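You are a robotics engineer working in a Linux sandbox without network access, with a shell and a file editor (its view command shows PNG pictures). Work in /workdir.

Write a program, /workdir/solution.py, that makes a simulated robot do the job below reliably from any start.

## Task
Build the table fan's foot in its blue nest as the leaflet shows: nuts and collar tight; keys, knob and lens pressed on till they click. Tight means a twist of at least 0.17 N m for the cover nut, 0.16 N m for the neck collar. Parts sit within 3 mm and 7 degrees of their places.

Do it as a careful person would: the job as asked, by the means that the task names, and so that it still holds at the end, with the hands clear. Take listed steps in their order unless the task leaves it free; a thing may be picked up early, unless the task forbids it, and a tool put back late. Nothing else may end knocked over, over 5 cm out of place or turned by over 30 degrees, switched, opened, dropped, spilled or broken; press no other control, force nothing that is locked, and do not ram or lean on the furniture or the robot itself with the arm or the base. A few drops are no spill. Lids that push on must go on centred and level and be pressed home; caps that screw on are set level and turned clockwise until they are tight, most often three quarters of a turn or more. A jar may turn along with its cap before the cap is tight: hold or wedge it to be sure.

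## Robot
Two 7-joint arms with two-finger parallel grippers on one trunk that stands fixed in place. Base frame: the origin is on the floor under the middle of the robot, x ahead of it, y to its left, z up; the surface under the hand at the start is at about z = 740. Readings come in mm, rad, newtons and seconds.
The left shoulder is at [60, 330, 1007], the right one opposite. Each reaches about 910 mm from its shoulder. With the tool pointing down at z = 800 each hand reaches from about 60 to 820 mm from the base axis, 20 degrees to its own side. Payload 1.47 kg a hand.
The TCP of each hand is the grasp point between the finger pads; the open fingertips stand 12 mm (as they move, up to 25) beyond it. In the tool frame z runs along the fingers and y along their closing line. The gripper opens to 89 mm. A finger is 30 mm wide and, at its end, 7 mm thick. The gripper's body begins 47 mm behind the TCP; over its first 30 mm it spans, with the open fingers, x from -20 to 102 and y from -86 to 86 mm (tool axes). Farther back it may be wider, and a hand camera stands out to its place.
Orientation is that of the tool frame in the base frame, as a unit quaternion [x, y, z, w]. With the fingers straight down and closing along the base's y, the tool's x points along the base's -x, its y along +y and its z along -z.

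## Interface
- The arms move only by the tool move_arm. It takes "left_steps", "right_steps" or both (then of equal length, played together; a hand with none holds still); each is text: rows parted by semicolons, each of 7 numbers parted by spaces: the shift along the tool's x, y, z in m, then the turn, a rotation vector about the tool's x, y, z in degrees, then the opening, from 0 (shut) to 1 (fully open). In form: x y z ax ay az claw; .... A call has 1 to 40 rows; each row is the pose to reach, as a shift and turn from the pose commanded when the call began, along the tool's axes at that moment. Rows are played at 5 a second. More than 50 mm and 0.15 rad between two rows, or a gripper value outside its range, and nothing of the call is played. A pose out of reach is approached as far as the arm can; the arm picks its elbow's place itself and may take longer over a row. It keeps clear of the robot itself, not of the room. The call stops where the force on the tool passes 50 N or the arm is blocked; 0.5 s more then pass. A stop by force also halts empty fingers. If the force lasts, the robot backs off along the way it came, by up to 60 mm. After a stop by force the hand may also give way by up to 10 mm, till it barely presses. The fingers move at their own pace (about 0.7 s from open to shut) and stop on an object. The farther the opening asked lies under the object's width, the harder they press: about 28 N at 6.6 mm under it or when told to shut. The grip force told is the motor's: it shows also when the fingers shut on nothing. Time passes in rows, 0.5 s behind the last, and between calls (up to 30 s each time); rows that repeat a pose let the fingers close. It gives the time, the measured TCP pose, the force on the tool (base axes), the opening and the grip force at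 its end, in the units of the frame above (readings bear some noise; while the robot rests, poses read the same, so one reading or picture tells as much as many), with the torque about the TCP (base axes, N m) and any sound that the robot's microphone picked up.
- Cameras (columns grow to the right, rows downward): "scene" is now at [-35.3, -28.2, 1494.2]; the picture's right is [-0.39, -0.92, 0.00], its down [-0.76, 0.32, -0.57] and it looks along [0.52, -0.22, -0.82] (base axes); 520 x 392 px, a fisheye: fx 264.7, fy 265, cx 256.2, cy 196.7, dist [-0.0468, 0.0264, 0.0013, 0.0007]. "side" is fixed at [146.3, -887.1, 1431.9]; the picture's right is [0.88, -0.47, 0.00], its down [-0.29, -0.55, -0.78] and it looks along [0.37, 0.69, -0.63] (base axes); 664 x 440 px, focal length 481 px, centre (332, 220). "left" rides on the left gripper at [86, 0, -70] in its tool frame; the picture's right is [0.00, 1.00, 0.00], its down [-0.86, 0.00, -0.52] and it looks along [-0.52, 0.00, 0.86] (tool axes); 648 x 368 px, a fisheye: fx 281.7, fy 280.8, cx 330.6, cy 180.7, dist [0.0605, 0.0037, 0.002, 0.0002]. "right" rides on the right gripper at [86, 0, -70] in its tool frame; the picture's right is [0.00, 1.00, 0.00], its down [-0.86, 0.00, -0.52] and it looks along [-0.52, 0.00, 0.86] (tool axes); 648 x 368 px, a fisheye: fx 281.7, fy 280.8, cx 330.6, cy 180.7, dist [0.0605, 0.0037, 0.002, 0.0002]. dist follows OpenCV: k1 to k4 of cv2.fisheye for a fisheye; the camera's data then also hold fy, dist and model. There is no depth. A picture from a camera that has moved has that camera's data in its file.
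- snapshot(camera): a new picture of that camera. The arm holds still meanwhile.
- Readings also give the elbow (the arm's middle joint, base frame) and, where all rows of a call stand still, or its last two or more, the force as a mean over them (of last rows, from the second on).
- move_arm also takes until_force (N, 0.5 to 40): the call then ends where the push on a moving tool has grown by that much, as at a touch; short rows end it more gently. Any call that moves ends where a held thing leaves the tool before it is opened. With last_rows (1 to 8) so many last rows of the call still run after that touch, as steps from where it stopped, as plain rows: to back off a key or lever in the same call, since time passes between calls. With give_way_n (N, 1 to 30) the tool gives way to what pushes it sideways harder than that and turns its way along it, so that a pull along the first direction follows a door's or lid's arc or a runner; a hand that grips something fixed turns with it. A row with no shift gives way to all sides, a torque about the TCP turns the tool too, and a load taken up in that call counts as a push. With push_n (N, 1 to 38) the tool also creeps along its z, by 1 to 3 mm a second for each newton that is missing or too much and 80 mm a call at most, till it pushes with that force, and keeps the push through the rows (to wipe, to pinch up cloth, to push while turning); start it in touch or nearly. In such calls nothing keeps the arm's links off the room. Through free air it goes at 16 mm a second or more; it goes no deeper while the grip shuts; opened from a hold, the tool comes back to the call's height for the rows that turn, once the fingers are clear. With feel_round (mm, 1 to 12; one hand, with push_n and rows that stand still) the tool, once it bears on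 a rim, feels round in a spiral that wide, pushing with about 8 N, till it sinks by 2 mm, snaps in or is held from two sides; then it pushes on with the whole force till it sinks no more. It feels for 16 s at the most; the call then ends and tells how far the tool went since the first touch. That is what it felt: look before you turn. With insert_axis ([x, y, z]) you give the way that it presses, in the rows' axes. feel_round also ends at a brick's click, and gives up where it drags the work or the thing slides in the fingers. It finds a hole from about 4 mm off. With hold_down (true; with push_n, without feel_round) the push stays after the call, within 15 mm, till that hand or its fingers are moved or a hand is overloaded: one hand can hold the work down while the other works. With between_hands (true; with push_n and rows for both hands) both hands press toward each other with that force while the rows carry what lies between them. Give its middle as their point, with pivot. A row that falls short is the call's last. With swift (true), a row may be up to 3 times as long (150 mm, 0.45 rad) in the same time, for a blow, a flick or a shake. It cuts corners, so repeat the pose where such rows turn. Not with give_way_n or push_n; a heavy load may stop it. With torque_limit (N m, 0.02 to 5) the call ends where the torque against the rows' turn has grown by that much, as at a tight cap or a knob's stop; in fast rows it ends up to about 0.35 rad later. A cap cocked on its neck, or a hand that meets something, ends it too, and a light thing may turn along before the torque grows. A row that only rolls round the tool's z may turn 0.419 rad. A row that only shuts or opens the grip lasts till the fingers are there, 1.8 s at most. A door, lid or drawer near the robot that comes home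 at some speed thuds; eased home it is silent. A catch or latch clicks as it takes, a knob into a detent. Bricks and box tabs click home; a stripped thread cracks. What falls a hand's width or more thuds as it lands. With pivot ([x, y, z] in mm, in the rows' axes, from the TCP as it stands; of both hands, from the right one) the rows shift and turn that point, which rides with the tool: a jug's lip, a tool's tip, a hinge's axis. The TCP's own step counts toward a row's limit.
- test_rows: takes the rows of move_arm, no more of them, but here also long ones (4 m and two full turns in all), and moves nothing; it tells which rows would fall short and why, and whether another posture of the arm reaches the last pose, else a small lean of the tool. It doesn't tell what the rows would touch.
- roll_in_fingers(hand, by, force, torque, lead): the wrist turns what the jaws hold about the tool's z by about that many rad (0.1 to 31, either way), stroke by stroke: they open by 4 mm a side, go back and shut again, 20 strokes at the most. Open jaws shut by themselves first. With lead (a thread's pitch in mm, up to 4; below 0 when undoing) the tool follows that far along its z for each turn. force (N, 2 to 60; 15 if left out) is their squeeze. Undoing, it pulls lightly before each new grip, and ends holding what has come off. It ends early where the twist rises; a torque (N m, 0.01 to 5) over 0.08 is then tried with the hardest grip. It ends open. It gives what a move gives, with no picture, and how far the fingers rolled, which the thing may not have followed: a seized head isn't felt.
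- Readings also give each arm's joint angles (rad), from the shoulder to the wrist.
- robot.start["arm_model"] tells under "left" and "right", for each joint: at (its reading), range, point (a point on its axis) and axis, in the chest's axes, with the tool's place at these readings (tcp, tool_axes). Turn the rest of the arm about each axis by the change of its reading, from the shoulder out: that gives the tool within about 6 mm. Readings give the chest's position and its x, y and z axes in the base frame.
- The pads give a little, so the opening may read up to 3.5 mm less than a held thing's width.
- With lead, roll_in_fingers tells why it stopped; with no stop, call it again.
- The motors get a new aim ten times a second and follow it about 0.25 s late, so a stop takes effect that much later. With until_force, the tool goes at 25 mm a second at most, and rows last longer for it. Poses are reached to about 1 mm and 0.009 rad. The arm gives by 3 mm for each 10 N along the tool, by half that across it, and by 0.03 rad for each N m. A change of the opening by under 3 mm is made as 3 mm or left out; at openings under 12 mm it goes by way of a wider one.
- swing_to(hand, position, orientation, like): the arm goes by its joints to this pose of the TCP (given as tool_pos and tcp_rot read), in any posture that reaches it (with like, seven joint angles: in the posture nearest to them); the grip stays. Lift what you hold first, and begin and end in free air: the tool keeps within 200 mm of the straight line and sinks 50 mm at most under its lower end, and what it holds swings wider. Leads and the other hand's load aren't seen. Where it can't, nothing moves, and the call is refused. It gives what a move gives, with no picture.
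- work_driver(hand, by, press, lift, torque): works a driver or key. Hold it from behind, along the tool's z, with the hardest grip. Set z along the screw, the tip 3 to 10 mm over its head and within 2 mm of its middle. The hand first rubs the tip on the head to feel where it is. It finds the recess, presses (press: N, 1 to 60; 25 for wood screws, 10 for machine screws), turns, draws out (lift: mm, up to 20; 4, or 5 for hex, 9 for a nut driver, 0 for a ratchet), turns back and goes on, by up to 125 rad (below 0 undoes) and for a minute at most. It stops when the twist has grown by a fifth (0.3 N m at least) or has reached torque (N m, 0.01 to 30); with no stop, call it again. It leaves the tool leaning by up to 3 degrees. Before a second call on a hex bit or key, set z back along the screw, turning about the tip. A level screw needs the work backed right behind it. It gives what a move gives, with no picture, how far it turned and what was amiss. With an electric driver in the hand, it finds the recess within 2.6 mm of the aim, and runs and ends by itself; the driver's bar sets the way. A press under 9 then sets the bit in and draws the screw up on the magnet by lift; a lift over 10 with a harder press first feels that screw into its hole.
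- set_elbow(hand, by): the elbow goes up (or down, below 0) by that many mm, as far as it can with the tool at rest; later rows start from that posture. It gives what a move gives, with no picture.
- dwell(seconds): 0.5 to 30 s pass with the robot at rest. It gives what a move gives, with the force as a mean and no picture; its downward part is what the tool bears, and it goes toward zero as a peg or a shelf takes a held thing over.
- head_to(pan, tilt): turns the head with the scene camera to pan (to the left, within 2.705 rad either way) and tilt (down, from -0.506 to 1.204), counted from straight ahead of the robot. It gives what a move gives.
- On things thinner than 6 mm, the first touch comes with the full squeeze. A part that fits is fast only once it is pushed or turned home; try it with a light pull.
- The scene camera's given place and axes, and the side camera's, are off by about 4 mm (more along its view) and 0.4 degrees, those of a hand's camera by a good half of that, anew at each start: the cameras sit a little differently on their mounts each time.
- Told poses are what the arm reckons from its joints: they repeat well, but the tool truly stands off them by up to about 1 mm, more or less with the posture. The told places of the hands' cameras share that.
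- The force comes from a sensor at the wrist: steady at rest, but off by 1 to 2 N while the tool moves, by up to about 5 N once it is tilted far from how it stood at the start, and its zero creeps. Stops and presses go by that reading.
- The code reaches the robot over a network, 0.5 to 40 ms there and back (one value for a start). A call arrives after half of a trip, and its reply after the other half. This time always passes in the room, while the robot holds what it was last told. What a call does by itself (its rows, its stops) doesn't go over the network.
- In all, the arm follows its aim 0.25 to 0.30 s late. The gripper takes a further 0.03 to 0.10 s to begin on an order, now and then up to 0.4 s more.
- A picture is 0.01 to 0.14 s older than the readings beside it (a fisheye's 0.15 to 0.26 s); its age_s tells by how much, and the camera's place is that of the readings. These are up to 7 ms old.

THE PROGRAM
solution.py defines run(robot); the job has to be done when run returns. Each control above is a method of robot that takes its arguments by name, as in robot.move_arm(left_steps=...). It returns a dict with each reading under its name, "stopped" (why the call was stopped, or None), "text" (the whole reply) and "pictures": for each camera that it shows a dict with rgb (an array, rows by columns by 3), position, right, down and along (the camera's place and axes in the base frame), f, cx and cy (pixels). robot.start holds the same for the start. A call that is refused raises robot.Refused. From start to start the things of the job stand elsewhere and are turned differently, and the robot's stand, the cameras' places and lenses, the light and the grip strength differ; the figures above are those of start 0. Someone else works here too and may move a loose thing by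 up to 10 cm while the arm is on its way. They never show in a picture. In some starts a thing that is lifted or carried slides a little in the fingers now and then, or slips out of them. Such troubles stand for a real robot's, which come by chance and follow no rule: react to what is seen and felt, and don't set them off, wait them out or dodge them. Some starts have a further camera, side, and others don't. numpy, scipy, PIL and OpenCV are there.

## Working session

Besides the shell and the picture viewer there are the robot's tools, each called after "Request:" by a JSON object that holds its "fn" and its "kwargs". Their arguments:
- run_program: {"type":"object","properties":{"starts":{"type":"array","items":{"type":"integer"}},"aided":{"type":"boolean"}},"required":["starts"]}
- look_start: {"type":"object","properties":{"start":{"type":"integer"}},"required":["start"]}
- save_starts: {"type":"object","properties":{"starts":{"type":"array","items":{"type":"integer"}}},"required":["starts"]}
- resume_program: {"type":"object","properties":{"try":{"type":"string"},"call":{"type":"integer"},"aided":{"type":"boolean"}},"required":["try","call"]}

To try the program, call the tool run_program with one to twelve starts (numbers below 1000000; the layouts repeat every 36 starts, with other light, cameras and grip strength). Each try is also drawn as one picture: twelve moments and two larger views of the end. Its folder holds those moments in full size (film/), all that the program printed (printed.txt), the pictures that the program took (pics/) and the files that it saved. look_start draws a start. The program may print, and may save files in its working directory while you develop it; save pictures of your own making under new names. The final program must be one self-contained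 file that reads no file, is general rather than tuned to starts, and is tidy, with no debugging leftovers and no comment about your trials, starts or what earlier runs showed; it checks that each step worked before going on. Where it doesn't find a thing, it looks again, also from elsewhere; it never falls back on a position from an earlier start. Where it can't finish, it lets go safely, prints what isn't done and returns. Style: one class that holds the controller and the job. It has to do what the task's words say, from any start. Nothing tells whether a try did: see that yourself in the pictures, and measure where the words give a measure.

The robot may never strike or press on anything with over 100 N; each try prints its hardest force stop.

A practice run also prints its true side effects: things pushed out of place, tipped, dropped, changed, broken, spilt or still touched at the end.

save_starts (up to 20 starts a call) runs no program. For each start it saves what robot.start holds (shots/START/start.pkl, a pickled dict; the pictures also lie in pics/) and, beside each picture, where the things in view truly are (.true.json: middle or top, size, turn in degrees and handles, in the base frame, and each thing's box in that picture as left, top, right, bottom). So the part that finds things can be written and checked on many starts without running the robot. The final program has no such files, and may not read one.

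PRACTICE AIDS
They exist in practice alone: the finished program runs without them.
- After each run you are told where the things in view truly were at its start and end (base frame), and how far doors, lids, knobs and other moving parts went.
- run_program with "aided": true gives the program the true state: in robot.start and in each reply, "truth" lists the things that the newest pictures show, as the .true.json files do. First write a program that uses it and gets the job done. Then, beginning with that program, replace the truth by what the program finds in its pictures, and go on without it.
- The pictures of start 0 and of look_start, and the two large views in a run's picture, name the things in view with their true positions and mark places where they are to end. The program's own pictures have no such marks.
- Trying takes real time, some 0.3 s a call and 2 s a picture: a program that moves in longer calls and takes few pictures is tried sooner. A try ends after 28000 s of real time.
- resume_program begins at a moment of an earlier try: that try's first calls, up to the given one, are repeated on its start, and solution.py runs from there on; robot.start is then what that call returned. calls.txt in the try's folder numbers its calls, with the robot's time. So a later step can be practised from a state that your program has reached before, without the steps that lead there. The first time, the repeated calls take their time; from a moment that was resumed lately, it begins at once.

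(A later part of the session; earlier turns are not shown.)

```bash
cd /workdir; sed -n 1,400p src/e_job.py
```

```text
# --------------------------------------------------------------------------------------- the job

class Trouble(Exception):
    """Something went wrong that another attempt may mend."""


class Impasse(Exception):
    """The job cannot be finished."""


class FanFootBuilder:
    """Controls the two arms and does the job."""

    def __init__(self, robot):
        self.robot = robot
        self.state = robot.start
        self.opening = {hand: FULL_OPENING for hand in HANDS}
        self.mount = {hand: np.eye(4) for hand in HANDS}
        self.nests = {}         # the nest's pose as each arm reckons it
        self.leaflet = None
        self.loose = []         # sightings of the parts on the bench
        self.built = []         # the fitted parts, with their poses in the nest
        self.hand = None        # the hand at work; the other one is parked
        self.load = None        # what it holds
        self.cramped = False    # whether its arm was stopped on a free way
        self.clicked = False    # whether the load was heard to snap home

    # ---- moving

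    @property
    def tool(self):
        pose = np.eye(4)
        pose[:3, :3] = Rotation.from_quat(self.state[f'{self.hand}_tcp_rot']).as_matrix()
        pose[:3, 3] = self.state[f'{self.hand}_tool_pos']
        return pose

    @property
    def width(self):
        return self.state[f'{self.hand}_grip_width']

    @property
    def force(self):
        """The force on the tool, in its own axes."""
        return self.tool[:3, :3].T @ self.state[f'{self.hand}_contact_force']

    @property
    def nest(self):
        return self.nests[self.hand]

    def play(self, moves, **options):
        """Plays rows of shifts and turns in the tool's axes; tells why they were stopped."""
        claw = np.clip(self.opening[self.hand] / FULL_OPENING, 0, 1)
        rows = [[*np.divide(move[:3], 1000), *move[3:], claw] for move in moves]
        text = ';'.join(' '.join(f'{number:.5f}' for number in row) for row in rows)
        self.state = self.robot.move_arm(**{f'{self.hand}_steps': text}, **options)
        self.clicked |= 'snap' in self.state['text']
        if self.load and self.width < self.load.width - 5:
            name = self.load.kind.name
            self.note('  lost at', untwist(self.tool @ self.load.pose))
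            self.leave_load(sure=False)
            raise Trouble(f'the {name} slipped out')
        return 'out of reach' if 'out of reach' in self.state['text'] else self.state['stopped']

    def stay(self, rows, **options):
        return self.play([np.zeros(6)] * rows, **options)

    def turn_to(self, goal):
        """The turn about the vertical that leads to the pose, the way round that the wrist allows."""
        hand, start = self.hand, self.tool
        turn = wrap(yaw_of(goal) - yaw_of(start))
        if abs(swing_of(hand, goal)) > MOST_SWING + 5:
            return turn
        wrist = np.degrees(self.state[f'{hand}_joint angles'][6]) * np.sign(SHOULDER[hand][1])
        rough = azimuth(hand, goal[:3, 3]) + swing_of(hand, goal) - azimuth(hand, start[:3, 3]) - wrist
        return rough + wrap(turn - rough)

    def move(self, goal, pace=40.0, rest=0, **options):
        """Goes straight to a pose, by so many mm a row, and rests there for so many rows. Tells why
        it was stopped, if it was."""
        for _ in range(8):
            start, turn = self.tool, self.turn_to(goal)
            tilt = untwist(inverse(frame(yaw=turn) @ start) @ goal)[3:]
            shift = goal[:3, 3] - start[:3, 3]
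            count = int(max(np.linalg.norm(shift) / pace, (abs(turn) + np.linalg.norm(tilt)) / 8)) + 1
            moves = []
            for share in np.arange(1, count + 1) / count:
                pose = frame(yaw=share * turn) @ start @ twist([0, 0, 0, *share * tilt])
                pose[:3, 3] = start[:3, 3] + share * shift
                moves.append(untwist(inverse(start) @ pose))
            last = count + rest <= 40
            stopped = self.play(moves + moves[-1:] * rest if last else moves[:min(40, count // 2)], **options)
            if last or stopped:
                return stopped
        return 'no headway'

    def settle(self, goal, point=(0, 0, 0), within=0.25):
        """Trims the pose till that point of the tool stands over its place in the goal."""
        for _ in range(4):
            off = untwist(inverse(goal) @ self.tool)
            if (np.linalg.norm((carry(self.tool, point) - carry(goal, point))[:2]) < within
                    and abs(off[2]) < 0.7 and np.linalg.norm(off[3:]) < 0.35):
                return
            self.move(goal, rest=2)

    def push(self, force):
        """Pushes straight down with that force, giving way to the sides."""
        self.stay(5, push_n=force, give_way_n=2)

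    def ease(self, idle):
        """Takes the strain off the tool; idle is what the sensor reads in free air."""
        for _ in range(4):
            if np.linalg.norm(self.force - idle) > 2.5:
                self.play([[*((self.force - idle) * GIVE), 0, 0, 0]] * 3)

    def touch(self, goal, pace):
        """Goes down toward the pose till the lightest touch; gives the tool's height there."""
        for _ in range(4):
            before = self.tool[2, 3]
            if not self.move(goal, pace=pace, until_force=2) or before - self.tool[2, 3] < 0.4:
                break
        return self.tool[2, 3]

    @property
    def ceiling(self):
        """The height above which the way is free."""
        tallest = max([TUBE.height + 6] + [item.pose[2, 3] + item.kind.height for item in self.built])
        return self.nest[2, 3] + tallest + 14

    def safe_height(self, tool):
        """The tool's height at which the fingers and their load pass over everything."""
        return self.ceiling + (tool[2, 3] - (tool @ self.load.pose)[2, 3] if self.load else 26)

    def rise(self):
        tool = self.tool
        if tool[2, 3] < self.safe_height(tool) - 3:
            self.move(frame(z=6) @ tool, pace=3)
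            self.move(at_height(self.tool, self.safe_height(tool)), pace=25)

    def travel(self, goal, rest=0):
        """Goes over everything to the pose, or to above it. The hand turns only where it is away
        from the leaflet and does not lean steeply."""
        self.rise()
        goal = at_height(goal, max(goal[2, 3], self.safe_height(goal)))
        for end in (self.tool, goal):
            via = end
            if is_steep(end):
                outward = end[:2, 3] - SHOULDER[self.hand][:2]
                near = end[:2, 3] - outward * max(1 - 600 / np.hypot(*outward), 0)
                via = tool_frame([*near, self.ceiling + 70], yaw_of(end))
            excess = carry(inverse(self.leaflet), via[:3, 3])[0] + 115
            if excess > 3 and via[2, 3] < self.leaflet[2, 3] + 300:
                via = frame(*-excess * self.leaflet[:2, 0]) @ via
            if via is not end:
                self.go(via)
        self.go(goal, rest=rest)

    def go(self, goal, **options):
        """A move through free air."""
        stopped = self.move(goal, **options)
        if stopped:
            self.cramped = True
            raise Trouble(f'the arm was stopped: {stopped}')

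    def park(self):
        """Takes the hand aside and sets the elbow straight up."""
        position = [380, 1.6 * SHOULDER[self.hand][1], 1020]
        outward = azimuth(self.hand, position)
        goal = tool_frame(position, outward)
        if self.cramped:
            self.move(at_height(self.tool, position[2]))
            self.move(goal)
        elif self.leaflet is not None:
            self.travel(goal)
        self.cramped = False
        try:
            self.state = self.robot.swing_to(
                hand=self.hand, position=position, like=[-abs(np.radians(outward)), 0, 0, 2, 0, 1, 0],
                orientation=Rotation.from_matrix(goal[:3, :3]).as_quat().tolist())
        except self.robot.Refused:
            self.note('NO SWING', np.array(self.state[f'{self.hand}_joint angles']), bool(self.load))
            self.go(goal)

    def use(self, hand):
        """Sets this hand to work, with its arm in a plain posture."""
        joints = self.state[f'{hand}_joint angles']
        if hand != self.hand or self.cramped or abs(joints[2]) > 0.7 or abs(joints[4]) > 2:
            self.park()
        self.hand = hand

    # ---- looking

    def picture(self):
        picture = self.robot.snapshot(camera=self.hand)['pictures'][self.hand]
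        view = remounted(make_view(picture, self.tool, self.width), self.mount[self.hand])
        view.mask = unhidden(view)
        return view

    def picture_from(self, eye, heading, lean=0.0):
        tool = tool_frame((0, 0, 0), heading, lean)
        tool[:3, 3] = eye - carry(tool, CAMERA)
        self.go(tool, rest=3)
        return self.picture()

    def calibrate(self, nest):
        """Finds the nest as this arm reckons it, and how the camera sits on its mount."""
        outward = azimuth(self.hand, nest[:3, 3])
        views = []
        for swing, out, back in ((-100, -10, 70), (0, -70, 70), (0, 40, 70), (100, -10, 70), (140, -70, 50)):
            eye = carry(frame(*nest[:3, 3], outward) @ frame(out, 0, 200, swing), [back, 0, 0])
            views.append(self.picture_from(eye, outward + swing))
        mount = dict(mount_slack=(2, 2, 2, 0.3, 0.3, 0.3), gap=3)
        guesses = [frame(*shift) @ nest for shift in level_grid((0, 0), (24, 24), 0, 12).reshape(-1, 3)]
        first = max((fit(views, NEST, guess, (10, 10, 2, 0, 0, 5), (16, 12, 8, 5), **mount) for guess in guesses),
                    key=lambda result: result.match)
        if first.match < 0.35:
            raise Trouble('the nest is not where it seemed to be')
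        seat = carry(first.pose, [*LAMP_AT, LAMP_SEAT_TOP + tip_depth(0)])
        touch = tool_frame(seat, outward + 90)
        self.opening[self.hand] = 0
        self.go(frame(z=70) @ touch)
        self.go(frame(z=7) @ touch, rest=1)
        self.move(frame(z=-8) @ touch, pace=1, until_force=3)
        nest = frame(z=self.tool[2, 3] - seat[2]) @ first.pose
        self.go(frame(z=70) @ touch)
        views = [remounted(view, first.mount) for view in views]
        second = fit(views, BASE, nest, (10, 10, 0, 0, 0, 5), (6, 4, 3, 2), **mount)
        if second.match < 0.45:
            raise Trouble('the nest was not felt where it was seen')
        self.mount[self.hand] = self.mount[self.hand] @ first.mount @ second.mount
        self.nests[self.hand] = second.pose
        self.note('calibrated', untwist(second.pose), second.match, untwist(self.mount[self.hand]))

    def sweep(self):
        """Pictures of this hand's half of the bench."""
        side = np.sign(SHOULDER[self.hand][1])
        self.opening[self.hand] = FULL_OPENING
        stations = ((-30, 10), (50, 22), (80, 36))
        return [self.picture_from(self.nest[:3, 3] + [ahead, side * aside, 310], 0, lean)
                for aside, row in ((140, stations), (390, stations[::-1])) for ahead, lean in row]

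    def fixed_things(self):
        return [(NEST, self.nest), (OFF_BENCH, self.nest), (LEAFLET, self.leaflet),
                (BENCH_SOCKET, self.nest @ frame(*BENCH_SOCKET_AT, yaw=90))]

    def nest_things(self, nest):
        return [(BASE, nest)] + [(item.kind.shape, nest @ item.pose) for item in self.built]

    def room(self, but=None):
        """What the planning needs to know of the bench."""
        loose = [(item.kind.shape, item.pose) for item in self.loose if item is not but]
        return Record(things=self.fixed_things() + self.nest_things(self.nest) + loose,
                      nest=self.nest, ceiling=self.ceiling)

    def take_stock(self, views, upset=None):
        wanted = [step.kind for step in STEPS[len(self.built):]]
        self.loose = find_parts(views, wanted, self.nest, self.fixed_things(), upset)

    def sightings_of(self, part):
        return [item for item in self.loose if item.kind.upright is part]

    def forget(self, item):
        self.loose = [other for other in self.loose if other is not item]

    def survey(self, step):
        """Looks over the whole bench anew for the step's part. If it isn't there, it may have
        fallen into the nest."""
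        views = []
        for hand in sorted(HANDS, key=lambda hand: hand != self.hand):
            self.use(hand)
            self.travel(at_height(self.tool, self.nest[2, 3] + 200))
            views += self.sweep()
        self.take_stock(views, step.kind)
        if not self.sightings_of(step.kind):
            self.loose.append(Record(kind=step.kind, pose=self.nest @ step.seat))
        for item in self.sightings_of(step.kind):
            item.sure = False

    def look_round(self, place):
        """Pictures of a place from three sides."""
        self.use(min(HANDS, key=lambda hand: np.linalg.norm(place - SHOULDER[hand]) - 100 * (hand == self.hand)))
        self.opening[self.hand] = FULL_OPENING
        outward = frame(*place[:2], self.ceiling + 26, azimuth(self.hand, place))
        views = []
        for swing in (-110, 0, 110):
            tools = [outward @ tool_frame((-inward, 0, 0), swing) for inward in range(0, 600, 20)]
            self.travel(next((tool for tool in tools if reaches(self.hand, tool) and clearance(
                carry(tool, hand_points(0, FULL_OPENING)), self.fixed_things()) > 8), tools[-1]), rest=3)
            views.append(self.picture())
        return views

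    def examine(self, item, step):
        """Finds out where and how a part has come to lie, and forgets it if it is not near."""
        self.forget(item)
        for _ in range(3):
            last, views = item, self.look_round(item.pose[:3, 3])
            seat = self.nest @ self.seat_of(step)
            others = self.loose + [Record(kind=other.kind, pose=self.nest @ other.pose) for other in self.built]
            item = (apart(last.pose, seat) < 40 and find_on_seat(views, step.kind, seat, step.entry - step.seat[2, 3],
                                                                 self.nest_things(self.nest))
                    or recognise(views, last, self.nest, self.fixed_things(), others))
            if item is None:
                return
            self.note('  examined', [id(k) for k in step.kind.postures].index(id(item.kind)), untwist(item.pose), item.score)
            if apart(item.pose, last.pose) < 30:
                break
        self.loose.append(item)

    def pose_of(self, part):
        return next((item.pose for item in self.built if item.kind is part), None)

    def locate_nest(self, views, others=(), by=None):
        """The nest's pose in these views, which takes out the arm's error in this posture.

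        It is told by the cover once that is on, else by the fitted part given, else by the base.
        """
        by = by if self.pose_of(COVER) is None else COVER
        shape, offset = (BASE, np.eye(4)) if by is None else (by.shape, self.pose_of(by))
        others = [*others, *self.nest_things(self.nest)]
        result = fit(views, shape, self.nest @ offset, (1.5, 1.5, 1, 0.15, 0.15, 0.5), (6, 4, 2.5),
                     [thing for thing in others if thing[0] is not shape], gap=2.5)
        self.note('  nest', result.move, result.match)
        return result.pose @ inverse(offset)

    def astray(self, item):
        """Whether a loose part does not simply stand on the bench."""
        return not stands(item.kind) or in_nest(item.pose, self.nest)

    def spot_again(self, item, view):
        """Finds a part anew from close by; it may have been moved. Where it still stands, its
        edges will do without its colour."""
        part, bench = item.kind, self.nest[2, 3]
        near, far = (candidates([view], part, item.pose[:2, 3], (half, half), bench, self.fixed_things(), count)
                     for half, count in ((12, 1), (130, 4)))
        for seen in near + [sighting([view], part, at_height(item.pose, bench))] + far:
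            self.note('  seen', untwist(inverse(item.pose) @ seen.pose), seen.match, seen.score)
            if ((seen.score > LEAST_SCORE or seen.match > 0.45 and apart(seen.pose, item.pose) < 4)
                    and not any(overlap(seen, other) for other in self.loose if other is not item)):
                item.pose = seen.pose
                return
        raise Trouble(f'the {part.name} is not where it was')

    # ---- taking and setting down

    def plan(self, step):
        """Chooses the part, hand and grip for a step, or a way to make the part handy first."""
        part = step.kind
        if not self.sightings_of(part):
            self.survey(step)
        for item in self.sightings_of(part):
            if not item.sure:
                self.examine(item, step)
        items = self.sightings_of(part)
        astray = [item for item in items if self.astray(item)]
        seat = self.nest @ self.seat_of(step)
        planners = [direct_plans] if not astray else [turning_plans] if astray[0].kind is SWITCH else []
        for planner in planners + [fetch_plans]:
            plans = [(item, plan) for item in astray or items for room in [self.room(item)]
                     for plan in planner(item.kind, item.pose, stances_in_nest(part, seat, room), room)]
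            if plans:
                return max(plans, key=lambda entry: entry[1].merit + 0.5 * (entry[1].hand == self.hand))
        for item in items:
            self.forget(item)
        raise Trouble(f'no {part.name} was found within reach')

    def take(self, item, plan):
        """Grips the part and measures how it sits in the hand. False if it stood elsewhere."""
        part, way, hold = item.kind, plan.way, plan.way.hold
        self.opening[self.hand] = plan.pick.opening
        self.rise()
        look = tool_frame(plan.pick.tool[:3, 3], yaw_of(plan.pick.tool), max(way.lean, 0))
        looks = [at_height(look @ frame(back), self.safe_height(look)) for back in (-50, -25, 0)]
        self.travel(next((look for look in looks if reaches(self.hand, look)), looks[-1]), rest=3)
        views = [self.picture()]
        before, item.sure = item.pose, False
        if not self.astray(item):
            self.spot_again(item, views[0])
        turn = wrap(yaw_of(item.pose) - yaw_of(plan.pick.pose), part.period) if part.period else 0
        if apart(item.pose, before) > 4 or abs(turn) > 6:
            item.sure = True
            return False
        pose = frame(*item.pose[:3, 3], yaw_of(plan.pick.pose) + turn)
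        above = part.height - way.tips + 10
        self.go(at_height(pose @ hold, self.tool[2, 3]))
        if (self.move(frame(z=above) @ pose @ hold, pace=5, until_force=5)
                or self.move(pose @ hold, pace=3, rest=3, until_force=4)):
            short = self.rise_over(pose @ hold)
            if short > 2.5:
                self.loose = []
                raise Trouble(f'the fingers met something on the way to the {part.name}')
            hold = frame(z=short + 2) @ hold
            self.go(pose @ hold, rest=3)
        views.append(self.picture())
        last = measure(views[1:], part, pose, 2, 0, (6, 4, 2.5))
        both = measure(views, part, pose, 1.5, 1, (5, 3, 2.5))
        self.note('  astride', last.move, last.match, both.move, both.match)
        if not self.astray(item) and (last.match < 0.12 or np.hypot(*last.move[:2]) > 3):
            raise Trouble(f'the {part.name} is not between the fingers')
        pose = both.pose
```

```bash
cd /workdir; sed -n 401,800p src/e_job.py; cat src/z_debug.py; cat tmp/x10.py; cat tmp/x8.py | tail -5; cat ed.py
```

```text
        self.settle(pose @ hold, within=0.6)
        self.opening[self.hand] = 0
        self.stay(5)
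        if not (self.width > 7 if self.astray(item) else -4.5 < self.width - way.width < 2):
            self.release(plan.pick.opening)
            raise Trouble(f'the {part.name} was not gripped well')
        self.forget(item)
        view = self.picture()
        square = self.tool @ inverse(hold)
        across = self.tool[:3, 1]
        centred = frame(*pose[:3, 3] + across * (across @ (square - pose)[:3, 3]), yaw_of(square))
        gripped = measure([view], part, centred, 1, 0, (2.5,))
        self.load = Record(kind=part, taken_as=part, hold=way.hold, pose=inverse(self.tool) @ gripped.pose,
                           width=self.width, view=view, plan=plan)
        self.note('  gripped', self.width, gripped.move, gripped.match, untwist(hold @ self.load.pose))
        self.rise()
        self.regard_load_as(*once_lifted(part, way))
        return True

    def regard_load_as(self, part, way):
        """From now on the load counts as being in that posture, and held in that way."""
        load = self.load
        if part is not load.kind:
            load.kind, load.pose, load.hold = part, load.pose @ load.hold @ inverse(way.hold), way.hold

    def release(self, opening):
        self.load = None
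        self.opening[self.hand] = opening
        self.stay(3)

    def goal_for(self, pose):
        """The tool's pose that brings the load to this one, with the lean at which it was taken."""
        goal = frame(yaw=yaw_of(pose @ inverse(self.load.pose)) - yaw_of(self.load.hold)) @ self.load.hold
        goal[:3, 3] += pose[:3, 3] - (goal @ self.load.pose)[:3, 3]
        return goal

    def leave_load(self, sure):
        """Notes that the load is now loose under the hand, and whether its posture is sure."""
        pose = self.tool @ self.load.pose
        pose = frame(*pose[:2, 3], self.nest[2, 3], yaw_of(pose))
        self.loose.append(Record(kind=self.load.kind, pose=pose, sure=sure))
        self.load = None

    def set_down(self, stance):
        """Sets the load on the bench and lets go."""
        goal = self.goal_for(stance.pose)
        self.travel(goal)
        if not self.move(frame(z=14) @ goal, pace=5, until_force=4):
            self.move(frame(z=-6) @ goal, pace=1.2, until_force=3)
        self.note('  set down', untwist(self.tool @ self.load.pose))
        self.leave_load(sure=stands(self.load.taken_as))
        self.release(stance.opening)
        self.rise()

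    def put_back(self):
        """Sets the load down where it was taken or, if that was in the nest, on clear bench."""
        if self.cramped:
            self.park()
        plan = self.load.plan
        stance = plan.pick
        if not in_nest(stance.pose, self.nest):
            self.regard_load_as(self.load.taken_as, plan.way)
        elif plan.fits:
            stance = stance_to_set_down(self.hand, self.load.kind, stance.pose, plan.way,
                                        [(self.hand, plan.way, plan.place)], self.room()) or stance
        else:
            stance = plan.place
        self.set_down(stance)

    # ---- fitting

    def seat_of(self, step):
        """The step's place in the nest, following the part that carries it."""
        if step.on is None:
            return step.seat
        planned = next(other.seat for other in STEPS if other.kind is step.on)
        return self.pose_of(step.on) @ inverse(planned) @ step.seat

    def rise_over(self, goal):
        """How much higher the tool stands than the goal."""
        return self.tool[2, 3] - goal[2, 3]

    def probe(self, goal):
        """Rests the load lightly on spots round the goal, where it now bears on a rim, till it
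        sinks in; tells whether it did."""
        rim = self.tool[2, 3]
        for spot in PROBING_SPOTS:
            self.go(at_height(self.tool, rim + 2.5), pace=2)
            self.settle(at_height(goal, rim + 2.5) @ frame(*spot), self.load.pose[:3, 3])
            self.move(at_height(self.tool, rim - 4), pace=1, until_force=2)
            self.note('  tried', np.array(spot), untwist(inverse(goal) @ self.tool), self.force)
            if self.tool[2, 3] < rim - 2:
                return True
        return False

    def lower(self, step, goal, idle):
        """Lowers the load till it has found its way in."""
        def caught(word):
            self.note('  ' + word, untwist(inverse(goal) @ self.tool), self.force - idle)
            return self.clicked or self.rise_over(goal) < step.caught - step.seat[2, 3]

        for _ in range(7):
            self.move(at_height(self.tool, goal[2, 3] - 4), pace=1.2, until_force=3)
            if caught('lowered'):
                return
            rim = self.tool[2, 3]
            self.push(step.nudge)
            self.push(step.nudge)
            self.ease(idle)
            if caught('pushed'):
                return
            if self.tool[2, 3] > rim - 2 and not self.probe(goal):
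                break
        raise Trouble(f'the {step.kind.name} did not go in')

    def press(self, most, idle):
        """Presses ever harder, up to that force, till the click is heard."""
        for force in np.linspace(8, most, most // 5):
            if not self.clicked:
                self.push(force)
                self.note('  press', force, self.tool[2, 3], self.force - idle, self.clicked)
        self.ease(idle)

    def click(self, step, pose, opening, idle):
        """Presses the part home: in the grip, and if that won't do, with the shut fingertips."""
        self.press(24, idle)
        self.release(opening)
        top = tool_frame(carry(pose, [0, 0, step.kind.height + tip_depth(0)]), yaw_of(self.tool))
        for _ in range(2):
            if not self.clicked:
                self.go(frame(z=14) @ top, pace=4)
                self.release(0)
                self.settle(frame(z=6) @ top)
                self.move(frame(z=-3) @ top, pace=1, until_force=4)
                self.press(38, idle)

    def start_thread(self, step, idle):
        """Gives the load a third of a turn without letting go, and tries by a light pull that its
        thread has caught."""
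        def turned(by):
            axis = (self.tool @ self.load.pose)[:3, 3]
            return frame(*axis, by) @ frame(*-axis) @ self.tool

        lacking = 125 - MOST_SWING - swing_of(self.hand, self.tool)
        if lacking > 0:
            self.go(turned(lacking))
        self.move(frame(z=-step.pitch / 3) @ turned(-120), rest=2, torque_limit=3 * step.torque)
        start = self.tool
        self.move(frame(z=4) @ start, pace=1, until_force=4)
        self.note('  pulled', self.rise_over(start), self.force - idle)
        if self.rise_over(start) > 2.5:
            raise Trouble(f'the thread of the {step.kind.name} did not catch')
        self.ease(idle)

    def roll(self, by, **options):
        """Rolls the load between the fingers; gives how far, in rad."""
        self.state = self.robot.roll_in_fingers(hand=self.hand, by=by, force=20, **options)
        self.note('  rolled', self.tool[2, 3], self.state['text'])
        return self.state['fingers rolled']

    def screw(self, step):
        """Turns the part down its thread till a second try finds it tight; takes it off again if it
        binds early or never comes tight."""
        rolled, stops = 0.0, 0
        for _ in range(7):
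            turn = self.roll(25, torque=1.6 * step.torque, lead=step.pitch)
            rolled += turn
            stops = 1 + stops * (turn < 0.6) if 'twist' in self.state['text'] else 0
            if stops == 2:
                break
        if stops == 2 and rolled > 3.5 * np.pi:
            return
        for _ in range(int(rolled / 16) + 1):
            self.roll(-min(rolled + 4, 20), lead=-step.pitch)
        self.stay(5)
        raise Trouble(f'the {step.kind.name} did not screw down')

    def bring_over(self, step, stance, nest):
        """Holds the load just over its place. Gives that place, and the tool's pose for it."""
        part, load = step.kind, self.load
        seat = self.seat_of(step)
        seat = seat @ frame(yaw=wrap(yaw_of(stance.pose) - yaw_of(nest @ seat)))
        over = frame(z=step.entry - step.seat[2, 3] + 8)
        self.travel(self.goal_for(nest @ seat))
        for _ in range(3):
            if self.move(over @ self.goal_for(nest @ seat), pace=5, until_force=4):
                self.go(frame(z=8) @ self.tool, pace=4)
            self.stay(3)
            view = self.picture()
            slide = slide_between(load.view, view, part, load.view.tool @ load.pose)
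            self.note('  slide', slide, self.width)
            if abs(slide) < 1:
                break
            if part is not COVER:
                raise Trouble(f'the {part.name} has slid in the fingers')
            result = fit([view], part.shape, frame(z=-slide) @ self.tool @ load.pose,
                         (2, 2, 3, 1.5, 1.5, 2), (12, 9, 6, 4, 2.5))
            self.note('  refit', result.move, result.match)
            load.view, load.pose = view, inverse(self.tool) @ result.pose
            load.hold = inverse(load.pose)
        held = [(part.shape, self.tool @ load.pose)]
        if part is not COVER:
            nest = self.locate_nest([view], held, step.on)
        if step.on is SWITCH and step is not KEY_TRIAL:
            switch = nest @ self.pose_of(SWITCH)
            stems = fit([view], stems_and_keys(sum(key is item.kind for key in KEYS for item in self.built)),
                        switch, (1, 1, 0, 0, 0, 0.3), (4, 3, 2),
                        held + [(COVER.shape, nest @ self.pose_of(COVER))], gap=1)
            self.note('  stems', stems.move, stems.match)
            nest = stems.pose @ inverse(switch) @ nest
        goal = self.goal_for(nest @ seat)
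        self.settle(frame(z=-5) @ over @ goal, load.pose[:3, 3])
        return nest @ seat, goal

    def try_key(self, step, plan, nest):
        """Rests the key on a stem, too lightly for it to click, and puts it back on the bench.
        Gives how far it slid down."""
        goal = frame(z=step.entry - step.seat[2, 3]) @ self.bring_over(step, plan.place, nest)[1]
        self.go(frame(z=3) @ goal @ frame(y=5), pace=3)
        top = self.touch(frame(z=-3) @ goal @ frame(y=5), 0.6)
        sinking = self.probe(goal) and top - self.touch(at_height(self.tool, top - 10), 0.3)
        self.note('  sinking', sinking, self.force, self.clicked)
        self.move(at_height(self.tool, top + 3), pace=2)
        if sinking < 4.5:
            raise Trouble('the key did not go onto the stem')
        self.put_back()
        return sinking

    def assemble(self, step, plan, nest):
        """Lowers the load into its place, makes it fast and checks that it is."""
        part = step.kind
        seat, goal = self.bring_over(step, plan.place, nest)
        idle, self.clicked = self.force, False
        self.lower(step, goal, idle)
        self.ease(idle)
        if step.torque:
            self.start_thread(step, idle)
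            self.screw(step)
        if step.clicks:
            self.click(step, seat, plan.place.opening, idle)
        else:
            self.release(plan.place.opening)
        self.rise()
        self.opening[self.hand] = FULL_OPENING
        self.go(at_height(goal, self.tool[2, 3]), rest=3)
        pose = self.inspect(step, nest)
        if step.clicks and not self.clicked or pose is None:
            self.loose.append(Record(kind=part, pose=seat, sure=False))
            raise Trouble(f'the {part.name} does not sit in its place')
        self.built.append(Record(kind=part, pose=pose))

    def inspect(self, step, nest):
        """The part's pose in the nest as the camera sees it, or None if it is not in its place."""
        part, seat = step.kind, self.seat_of(step)
        if step.clicks or step.torque:
            return seat
        views = [self.picture()]
        self.go(self.tool @ frame(-70), rest=3)
        views.append(self.picture())
        if part is not COVER:
            nest = self.locate_nest(views, [(part.shape, nest @ seat)])
        result = measure(views, part, nest @ seat, 1.5, 0.3, (6, 4, 2.5), self.nest_things(nest))
        self.note('  inspected', result.move, result.match)
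        if result.match > 0.15 and np.hypot(*result.move[:2]) < 3 and abs(result.move[5]) < 7:
            return at_height(inverse(nest) @ result.pose, seat[2, 3])
        return None

    def carry_out(self, step, action):
        """Takes the step's part and does the action with it, trying anew after any trouble."""
        troubles = 0
        for _ in range(24):
            try:
                if self.load:
                    self.put_back()
                item, plan = self.plan(step)
                self.note(step.kind.name, plan.hand, {k: v for k, v in vars(plan.way).items() if k in ('width', 'aside')}, plan.way.lean, plan.fits, untwist(item.pose), plan.merit)
                self.use(plan.hand)
                nest = self.nest
                if step.kind is COVER and plan.fits:
                    self.opening[self.hand] = FULL_OPENING
                    self.travel(plan.place.tool, rest=3)
                    nest = self.locate_nest([self.picture()])
                if self.take(item, plan):
                    if plan.fits:
                        return action(step, plan, nest)
                    self.set_down(plan.place)
            except (Trouble, self.robot.Refused) as trouble:
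                print(f'Trying again: {trouble}')
                self.note('TROUBLE', trouble)
                self.picture()
                troubles += 1
                if troubles % 3 == 0 and not self.load:
                    self.loose = []
        raise Impasse(f'the {step.kind.name} could not be fitted')

    def set_switch_right(self, step):
        """Turns the fitted switch round till its stems suit the keys."""
        enough = FREE_SINKING
        for _ in range(6):
            sinking = self.carry_out(KEY_TRIAL, self.try_key)
            if sinking > enough:
                return
            enough = min(FREE_SINKING, sinking + 0.7)
            self.loose.append(Record(kind=SWITCH, pose=self.nest @ self.built.pop().pose, sure=True))
            self.carry_out(step, self.assemble)
        raise Impasse('the keys do not suit the switch either way round')

    def note(self, *words):
        pass

    def prepare(self):
        """Finds the nest, the leaflet and the parts."""
        for self.hand in HANDS:
            self.park()
        for pan, tilt in ((0, 0.95), (0.3, 0.8), (-0.3, 0.8), (0, 1.15)):
            self.robot.head_to(pan=pan, tilt=tilt)
            self.robot.dwell(seconds=0.5)
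            nest = find_nest(make_view(self.robot.snapshot(camera='scene')['pictures']['scene']), 740)
            try:
                if nest is None:
                    raise Trouble('the nest is not in sight')
                views = []
                for hand in sorted(HANDS, key=lambda hand: hand != self.hand):
                    self.use(hand)
                    self.calibrate(nest)
                    views += self.sweep()
                self.leaflet = find_leaflet(views, self.nest)
                if self.leaflet is None:
                    raise Trouble('the leaflet is not in sight')
                return self.take_stock(views)
            except (Trouble, self.robot.Refused) as trouble:
                print(f'Looking again: {trouble}')
                self.park()
        raise Impasse('the work place was not found')

    def clear_away(self):
        """Sets down what the hand still holds, and parks it."""
        for _ in range(3):
            try:
                if self.load:
                    self.put_back()
                return self.park()
            except (Trouble, self.robot.Refused) as trouble:
                print(f'The hand is not clear yet: {trouble}')

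    def build(self):
        try:
            self.prepare()
            for step in STEPS:
                self.carry_out(step, self.assemble)
                if step.kind is SWITCH:
                    self.set_switch_right(step)
        except (Impasse, Trouble, self.robot.Refused) as reason:
            print(f'Giving up: {reason}')
            print('Not done:', ', '.join(step.kind.name for step in STEPS[len(self.built):]))
        self.clear_away()


def run(robot):
    FanFootBuilder(robot).build()


import pickle as _pickle, time as _time, sys as _sys
np.set_printoptions(suppress=True, linewidth=250, precision=2)
_log = []
_saves = {}
def _fmt(w):
    if isinstance(w, (float, np.floating)): return f'{w:.2f}'
    if isinstance(w, (np.ndarray, list)): return '[' + ' '.join(f'{x:.1f}' if abs(x) > 30 else f'{x:.2f}' for x in np.ravel(w)) + ']'
    return str(w)
def _extra(text):
    return [l for l in text.split('\n') if not l.startswith(('time_s', 'left_', 'right_', 'chest', 'head pan', 'left joints', 'right joints')) and 'as much as was asked' not in l and l.strip()]
_out = open('notes.txt', 'w')
def _note(self, *words):
    words = [' / '.join(_extra(w)) if isinstance(w, str) and '\n' in w else w for w in words]
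    _out.write(f'{self.state["time_s"]:6.1f} #{self.robot.n} ' + ' '.join(map(_fmt, words)) + '\n'); _out.flush()
FanFootBuilder.note = _note
_picture, _carry_out = FanFootBuilder.picture, FanFootBuilder.carry_out
def _pic(self):
    v = _picture(self)
    f = _sys._getframe(1); names = []
    while f and len(names) < 4:
        names.append(f.f_code.co_name); f = f.f_back
    _log.append(dict({k: x for k, x in vars(v).items() if k not in ('colour', 'tones', 'mask')}, hand=self.hand, where=names, time=self.state['time_s'], step=len(self.built), call=self.robot.n,
                     held=self.load and self.load.pose, nest=self.nests.get(self.hand), built=[(i.kind.name, i.pose) for i in self.built], loose=[(i.kind.name, i.pose) for i in self.loose]))
    return v
FanFootBuilder.picture = _pic
class _Spy:
    def __init__(self, robot): self.r, self.n, self.b = robot, 0, None
    def __getattr__(self, name):
        a = getattr(self.r, name)
        if not callable(a) or name == 'Refused': return a
        def call(*x, **k):
            self.n += 1
            out = a(*x, **k)
            if out.get('time_s', 0) > CAP or self.n > 3500: raise SystemExit('too long')
            if name == 'roll_in_fingers' and not _saves: _saves['keys'] = list(out); _out.write(str([k for k in out if not k.startswith(('left', 'right'))]) + '\n')
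            if name not in ('snapshot', 'roll_in_fingers'):
                for l in _extra(out['text']): _out.write(f'{out["time_s"]:6.1f} #{self.n}     >> {l[:400]}\n')
            return out
        return call
LAST = 99; CAP = 4200
def run(robot):
    spy = _Spy(robot); b = FanFootBuilder(spy); t = _time.time()
    del STEPS[LAST:]
    try:
        b.build()
    finally:
        _pickle.dump(dict(log=_log, nest=b.nests, mount=b.mount, saves=_saves), open('log.pkl', 'wb')); _out.close(); print('built', len(b.built), 'real', round(_time.time() - t), 'cpu', round(_time.process_time()))
_ALL = list(STEPS)
# drop practice: lets go of some parts on purpose while they are carried
_bring = FanFootBuilder.bring_over
_dropped = set(); SHARE = 0.3
def _bring_over(self, step, stance, nest):
    index = len(self.built) + 100 * (step is KEY_TRIAL)
    rng = np.random.default_rng([int(self.nests['left'][0, 3] * 100), index])
    if index not in _dropped and rng.random() < SHARE:
        _dropped.add(index)
        goal = at_height(self.goal_for(stance.pose), self.tool[2, 3])
        share = float(np.clip(rng.uniform(-0.6, 1.15), 0, 1))
        via = self.tool; via[:3, 3] += share * (goal[:3, 3] - via[:3, 3])
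        if share == 0: via[2, 3] -= rng.uniform(0, 40)
        self.move(via)
        self.note('DROP', step.kind.name, share, carry(inverse(self.nest), (self.tool @ self.load.pose)[:3, 3]))
        self.opening[self.hand] = min(self.width + 6, 89); self.play([[0, 0, 0, 0, 0, 0], [*rng.normal(0, 6, 2), 0, 0, 0, 0]])
        self.opening[self.hand] = 0; self.stay(5)
    return _bring(self, step, stance, nest)
FanFootBuilder.bring_over = _bring_over
        self.opening[self.hand] = min(self.width + 6, 89); self.play([[0, 0, 0, 0, 0, 0], [*rng.normal(0, 6, 2), 0, 0, 0, 0]])
        self.opening[self.hand] = 0; self.stay(5)
    return _bring(self, step, stance, nest)
FanFootBuilder.bring_over = _bring_over
CAP = 400; SHARE = 1
def sub(path, old, new):
    s=open(path).read()
    assert s.count(old)==1, (s.count(old), old)
    open(path,'w').write(s.replace(old,new))
def between(path, a, b, new):
    s=open(path).read(); assert s.count(a)==1,(s.count(a),a); i=s.index(a); j=s.index(b,i+1) if b else len(s)
    open(path,'w').write(s[:i]+new+s[j:])
A,B,C,D,E=['/workdir/src/'+n for n in ('a_geometry.py','b_models.py','c_vision.py','d_finding.py','e_job.py')]
```

```bash
cd /workdir; cat tmp/h1.py; echo ------; cat tmp/t11.py; echo -----; cat tools.py; echo ----; cat nn.sh; cat tmp/show.py; diff tmp/src_ctx6/b_models.py src/b_models.py
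```

```text
import sys,time; sys.path.insert(0,'/workdir')
from tools import *
from lib import *
np.set_printoptions(suppress=True,precision=2,linewidth=200)
def hunt(views, part, spots, floor, seed=0, N=500):
    random = np.random.default_rng(seed)
    middle = frame(z=part.face / 2)
    def attempt(pose, shift, turn):
        pose = pose @ twist(random.normal(0, [shift] * 3 + [turn] * 3))
        return fit(views, part.details, pose, (6, 6, 6, 15, 15, 15), (10, 7, 4), gap=3, lie=inverse(middle))
    tries = []
    for k in range(N):
        posture, spot = part.postures[k % len(part.postures)], random.choice(spots)
        pose = frame(*spot + random.normal(0, 14, 2), floor + random.uniform(0, 14), random.uniform(0, 360))
        tries.append(attempt(pose @ posture.lie @ middle, 0, 12))
    for keep, shift, turn in ((40, 4, 15), (15, 3, 12), (5, 2, 8)):
        tries = sorted(tries, key=lambda r: -r.proof)[:keep]
        tries += [attempt(r.pose, shift, turn) for r in tries for _ in range(8)]
    return sorted(tries, key=lambda r: -r.proof)
if __name__=='__main__':
    V,D=views_of('runs/025_start27'); V=[v for v in V if 292<v.time<303]
    for seed in range(4):
        t=time.time(); R=hunt(V,CAPACITOR,[(467.4,26.7)],755.5,seed); print(round(time.time()-t,1),R[0].pose[:3,3],R[0].pose[:3,2],R[0].proof,R[0].match)
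------
# offline: topple each part where it stands (at its own step) and plan the recovery
import sys,time; sys.path.insert(0,'/workdir')
from tools import *; from lib import *
K=kinds(); rng=np.random.default_rng(1)
for s in map(int,sys.argv[1:]):
    D=pickle.load(open(f'tmp/found{s}.pkl','rb'))
    b=FanFootBuilder(Record(start={})); b.nests={h:D['nest'] for h in HANDS}; b.leaflet=D['leaflet']; b.hand='left'
    b.loose=[Record(kind=K[n],pose=p,sure=True) for n,p in D['parts']]; out=[]; worst=0
    for i,st in enumerate(STEPS):
        it=b.sightings_of(st.kind)[0]
        if i in (2,4,5,8,11,17):
            it.kind=st.kind.postures[-1 if i==8 else 1]; it.pose=it.pose@frame(yaw=rng.uniform(0,360)); o=st.kind.name[:4]+':'
            for k in range(6):
                t=time.time()
                try: item,p=b.plan(st)
                except Trouble as e: o+='FAIL'; break
                finally: worst=max(worst,time.time()-t)
                b.hand=p.hand
                if p.fits: break
                o+=f'{p.hand[0]}{p.way.lean},'; item.pose=p.place.pose; item.kind=once_lifted(item.kind,p.way)[0]
            out.append(o)
        b.forget(it); b.built.append(Record(kind=st.kind,pose=st.seat))
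        if i==8 and not b.sightings_of(NUT): b.loose.append(Record(kind=NUT,pose=frame(),sure=True))
    print(s,D['nest'][:2,3].round(),f't{worst:.0f}',' '.join(out),flush=True)
-----
import json,glob,pickle,numpy as np,cv2
from PIL import Image
def truth(s):
    out=[]
    for f in glob.glob(f'/workdir/shots/{s}/pics/*.true.json'):
        for t in json.load(open(f))['things']:
            if not any(t['name']==o['name'] and t['centre']==o['centre'] for o in out): out.append(t)
    return sorted(out,key=lambda t:t['name'])
def sheet(ims,cols,out='/workdir/tmp/a.png',labels=None):
    ims=[np.array(m) for m in ims]; h=max(m.shape[0] for m in ims); w=max(m.shape[1] for m in ims)
    W=np.zeros((h*((len(ims)+cols-1)//cols),w*cols,3),np.uint8)
    for i,m in enumerate(ims):
        if m.ndim==2: m=np.dstack([m]*3)
        m=np.ascontiguousarray(m.clip(0,255).astype(np.uint8))
        if labels: cv2.putText(m,str(labels[i]),(3,13),0,.45,(255,255,0),1,cv2.LINE_AA)
        W[h*(i//cols):h*(i//cols)+m.shape[0],w*(i%cols):w*(i%cols)+m.shape[1]]=m
    Image.fromarray(W).save(out)
def pics(run): return [f for f in sorted(glob.glob(f'/workdir/runs/{run}*/pics/*.png')) if '/000_' not in f]
def gam(m,g=.6): return (255*(np.asarray(m)/255.)**g).astype(np.uint8)
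def views_of(folder):
    import lib
    D=pickle.load(open(f'{folder}/log.pkl','rb'))
    P=[f for f in sorted(glob.glob(f'{folder}/pics/*.png'),key=lambda f:int(f.split('/')[-1].split('_')[0])) if '/000_' not in f and ('left' in f or 'right' in f)]
    out=[]
    for f,m in zip(P,D['log']):
        rgb=np.array(Image.open(f).convert('RGB'))
        c=cv2.GaussianBlur(rgb.astype(np.float32),(0,0),0.7); v=lib.Record(**{**m,"rgb":rgb,"file":f,"colour":c,"tones":lib.tones_of(c)})
        if 'calibrate' in m['where']: v=lib.remounted(v,D['mount'][m['hand']])
        out.append(v)
    return out,D
SURVEYS={int(f.split('start')[-1]):f for f in glob.glob('/workdir/runs/00[89]_start*')}
def crop(v,pose,shape=None,r=40,zoom=4,g=.7,zc=10):
    import lib
    c=lib.project(v,lib.carry(pose,[0,0,zc])); x0,y0=int(c[0]-r),int(c[1]-r)
    m=cv2.warpAffine(gam(v.rgb,g),np.array([[zoom,0,-x0*zoom+0.],[0,zoom,-y0*zoom]]),(2*r*zoom,2*r*zoom),flags=cv2.INTER_CUBIC)
    if shape is not None:
        eye=v.pose[:3,3]; rows=lib.edges_of(shape,lib.carry(lib.inverse(pose),eye),2.5); P=lib.carry(pose,rows[:,:3]); P=P[lib.in_sight(P,eye,[(shape,pose),(lib.finger_shape(v.opening,.8),v.tool)])]
        for q in (lib.project(v,P)-[x0,y0])*zoom: cv2.circle(m,(int(round(q[0])),int(round(q[1]))),1,(255,0,0),-1)
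    return m
def kinds():
    import lib
    return {k.name:k for k in [lib.WEIGHT,lib.CAPACITOR,lib.TERMINAL,lib.LAMP,lib.SWITCH,lib.TIMER,lib.COVER,lib.NUT,*lib.KEYS,lib.RING,lib.LENS,lib.KNOB,lib.TUBE,lib.COLLAR]}
def looks(pattern='*'):
    return [l for f in sorted(glob.glob(f'/workdir/tmp/looks_{pattern}.pkl')) for l in pickle.load(open(f,'rb'))]
def look_views(l):
    import lib
    out=[]
    for m in l['views']:
        rgb=cv2.imdecode(m['png'],1); c=cv2.GaussianBlur(rgb.astype(np.float32),(0,0),0.7)
        v=lib.Record(**m,rgb=rgb,colour=c,tones=lib.tones_of(c)); v.mask=lib.unhidden(v); out.append(v)
    return out
----
#!/bin/bash
# nn.sh run from to [exclude regex]
sed "s/{'width': \([0-9]*\).*'aside': \([-0-9.]*\).*}/w\1 a\2/; s/; the commanded pose is now the measured one//; s/ 0.00 0.00 0.00\]/]/g; s/-0.00/0/g; s/ 0.00/ 0/g; s/it sank and bears again, or is held from two sides/SANK/; s/the \(left\|right\) tool went since the first touch/went/" runs/$1/notes.txt | awk -v a=${2:-0} -v b=${3:-99999} '$1>=a && $1<=b' | grep -v "${4:-^$}" | cut -c1-${5:-200}
# show.py RUN_FOLDER t0 t1 [cols] : the program's pictures in a time span
import sys; sys.path.insert(0,'/workdir')
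from tools import *
V,D=views_of('/workdir/runs/'+sys.argv[1]); a,b=float(sys.argv[2]),float(sys.argv[3])
V=[v for v in V if a<=v.time<=b][:int(sys.argv[5]) if len(sys.argv)>5 else 6]
sheet([gam(v.rgb,.8) for v in V],int(sys.argv[4]) if len(sys.argv)>4 else 2,labels=[f'{v.time:.0f} {v.where[0]} {v.hand}' for v in V])
113c113
< BRASS = tint((90, 400), (-0.05, 0.4), (-1.6, -0.12))
---
> BRASS = tint((60, 400), (-0.05, 0.4), (-1.6, -0.12))
120c120
< def grip(width, tips, heading=0, at=(0, 0), aside=0, lean=0, fits=True):
---
> def grip(width, tips, heading=0, at=(0, 0), aside=0, lean=0, fits=True, rights=False):
123c123
<     only serve to fetch the part, not to fit it. hold is the tool's pose in the part's frame."""
---
>     do not serve to fit the part, only to fetch or to right it. hold is the tool's pose in the part's frame."""
127c127
<                   hold=hold, rights=False)
---
>                   hold=hold, rights=rights)
183,184c183,184
< def toppled(part, heading, tilt, righted, purchase=None, colour=None):
<     """The kind of the part as it lies when tilted toward a heading by 90 or 180 degrees.
---
> def stands(part):
>     return part is part.upright
186,190c186,189
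<     Its form is turned as lie tells, and its shape is the room that it then takes. A quarter turn
<     that brings its side toward -x down makes it the righted kind. For that turn the fingers lean
<     into the corner between that side and the bench; purchase is the width that they hold and their
<     distance from that side.
<     """
---
> 
> def tilted(part, heading, tilt):
>     """The kind of the part as it lies when tilted toward a heading. Its form is turned as lie tells,
>     and its shape is the room that it then takes."""
193c192
<     ends = np.sort([carry(turn, [[*p.at - p.half, p.foot], [*p.at + p.half, p.top]]) for p in solids], 1)
---
>     ends = np.array([np.sort(carry(turn, corners_of(prism)), 0)[[0, -1]] for prism in solids])
195c194
<     shape = [box(*(high - low)[:2], low[2], high[2], (low + high)[:2] / 2, prism.corner * (tilt == 180))
---
>     shape = [box(*(high - low)[:2], low[2], high[2], (low + high)[:2] / 2, (tilt == 180) * 0.99 * prism.corner)
197c196,212
<     length, width = 2 * shape[0].half
---
>     grips = [grip(span, tips, side, aside=aside, fits=False)
>              for side, span in zip((90, 0, 270, 180), np.tile(2 * shape[0].half, 2)) if span < 80
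>              for tips in np.arange(2, shape[0].top - 1, 4) for aside in (0, 9, -9)]
>     lying = kind(part.name, shape, shape[0].top, part.colour, part.period if tilt == 180 else 360, grips)
>     lying.form, lying.lie, lying.upright = part.details, frame(*-origin) @ turn, part
>     return lying
> 
> 
> def toppled(part, heading, tilt, righted, purchase=None, colour=None):
>     """The kind of the part as it lies when tilted by 90 or 180 degrees.
> 
>     A quarter turn that brings its side toward -x down makes it the righted kind. For that turn the
>     fingers lean into the corner between that side and the bench; purchase is the width that they
>     hold and their distance from that side.
>     """
>     lying = tilted(part, heading, tilt)
>     length, width = 2 * lying.shape[0].half
199,208c214,217
<     front += (ends - origin)[..., 0].min()
<     grips = [grip(width, 2.5, side, (front + 30 * np.cos(np.radians(lean)), 0), -15 * np.sign(lean), lean, False)
<              for side, lean in ((180, 55), (0, -35))[:1 + (tilt == 90)]]
<     for way in grips:
<         way.rights = True
<     grips += [grip(span, 2, side, fits=False)
<               for side, span in zip((90, 0, 270, 180), np.tile(2 * shape[0].half, 2)) if span < 80]
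<     lying = kind(part.name, shape, shape[0].top, part.colour if colour is None else colour,
<                  part.period if tilt == 180 else 360, grips)
<     lying.form, lying.lie, lying.upright, lying.righted = part.details, frame(*-origin) @ turn, part, righted
---
>     front += min(prism.at[0] - prism.half[0] for prism in lying.shape)
>     lying.grips += [grip(width, 2.5, side, (front + 30 * np.cos(np.radians(lean)), 0), -15 * np.sign(lean), lean,
>                          fits=False, rights=True) for side, lean in ((180, 55), (0, -35))[:1 + (tilt == 90)]]
>     lying.righted, lying.colour = righted, part.colour if colour is None else colour
```

```bash
cd /workdir; cat tmp/d3.py; echo; cat tmp/d5.py; ls runs | tail -40 | tr '\n' ' '; df -h /workdir | tail -1
```

```text
# runs the recogniser over the labelled looks; mode 'exp': told the expected posture, 'up': told upright, 25 mm off
import sys,time,collections; sys.path.insert(0,'/workdir')
from tools import *
from lib import *
from multiprocessing import Pool
K=kinds()
def one(l):
    cv2.setNumThreads(1)
    V=look_views(l); part=K[l['part']]; nest=l['nest']; t=time.time()
    others=[Record(kind=K[n],pose=p) for n,p in l['loose'] if apart(p,l['expect'])>28]
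    fixed=[(NEST,nest),(OFF_BENCH,nest),(BENCH_SOCKET,nest@frame(*BENCH_SOCKET_AT,yaw=90))]
    last=Record(kind=part.postures[l['label']],pose=l['expect']) if sys.argv[1]=='exp' else Record(kind=part,pose=l['expect']@frame(y=25))
    it=recognise(V,last,nest,fixed,others); out=[]
    if it: out=[dict(post=[k is it.kind for k in part.postures].index(True),pose=it.pose,score=it.score,e=0,match=0,points=0,rel=untwist(inverse(l['expect'])@it.pose))]
    ok=bool(it) and out[0]['post']==l['label'] and (it.kind.period!=360 or abs(out[0]['rel'][5])<90)
    return dict(key=(l['start'],l['time']),part=l['part'],label=l['label'],c=out,t=time.time()-t,ok=ok)
if __name__=='__main__':
    L=[l for l in looks() if len(sys.argv)<3 or any(n in l['part'] for n in sys.argv[2].split(','))]
    with Pool(2) as p: R=p.map(one,L)
    bad=sorted([r for r in R if not r['ok']],key=lambda r:r['part']); print(len(bad),'of',len(R),max(r['t'] for r in R)); pickle.dump(bad,open('/workdir/tmp/bad.pkl','wb'))
    S=collections.defaultdict(list)
    for r in R:
        if r['ok']: S[r['part'].split()[-1],r['label']].append(r['c'][0]['score'])
    print(' '.join(f'{k[0]}{k[1]}:{min(v):.2f}' for k,v in sorted(S.items())))

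import sys; sys.path.insert(0,'/workdir')
from tools import *
from lib import *
K=kinds(); L={(l['start'],l['time']):l for l in looks()}; ims=[];labs=[]; ev=float(sys.argv[1])
B=[r for r in pickle.load(open('tmp/bad.pkl','rb')) if len(sys.argv)<3 or any(n in r['part'] for n in sys.argv[2].split(','))]
for r in B[:28]:
    l=L[r['key']]; P=K[r['part']]; v=look_views(l)[0]
    c=max(r['c'],key=lambda c:c.get('e',(c['match']-ev)*c['points']),default=None)
    k=P.postures[c['post'] if c else 0]; pose=c['pose'] if c else l['expect']
    ims.append(cv2.resize(crop(v,pose@k.lie,P.details,int(max(22,k.radius*2.1))+6,4,zc=P.height/2),(215,215),interpolation=cv2.INTER_AREA)); labs.append(f"{r['label']}>{c and c['post']} s{l['start']} {l['time']:.0f} {c['rel'][5] if c else 0:.0f} d{np.hypot(*c['rel'][:2]) if c else 0:.0f}")
sheet(ims,7,labels=labs)
019_start0 019_start12 019_start19 019_start22 019_start24 019_start25 019_start27 019_start3 019_start31 019_start32 019_start33 019_start7 021_start25 022_start25 023_start0 023_start12 023_start19 023_start22 023_start24 023_start25 023_start27 023_start3 023_start31 023_start32 023_start33 023_start7 024_start25 025_start27 026_start72 026_start73 026_start74 026_start75 026_start76 026_start77 026_start78 026_start79 026_start80 026_start81 026_start82 026_start83 /dev/vda        252G  3.1G   79G   4% /
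```

```bash
cd /workdir; python3 tmp/show.py 025_start27 292 303 2 3; cat runs/026_start72/printed.txt; ls runs/026_start72
```

```text
Trying again: the blue key has slid in the fingers
Trying again: the lens is not between the fingers
built 19 real 2114 cpu 46
calls.txt
film
film.png
log.pkl
notes.txt
pics
printed.txt
solution.py
```

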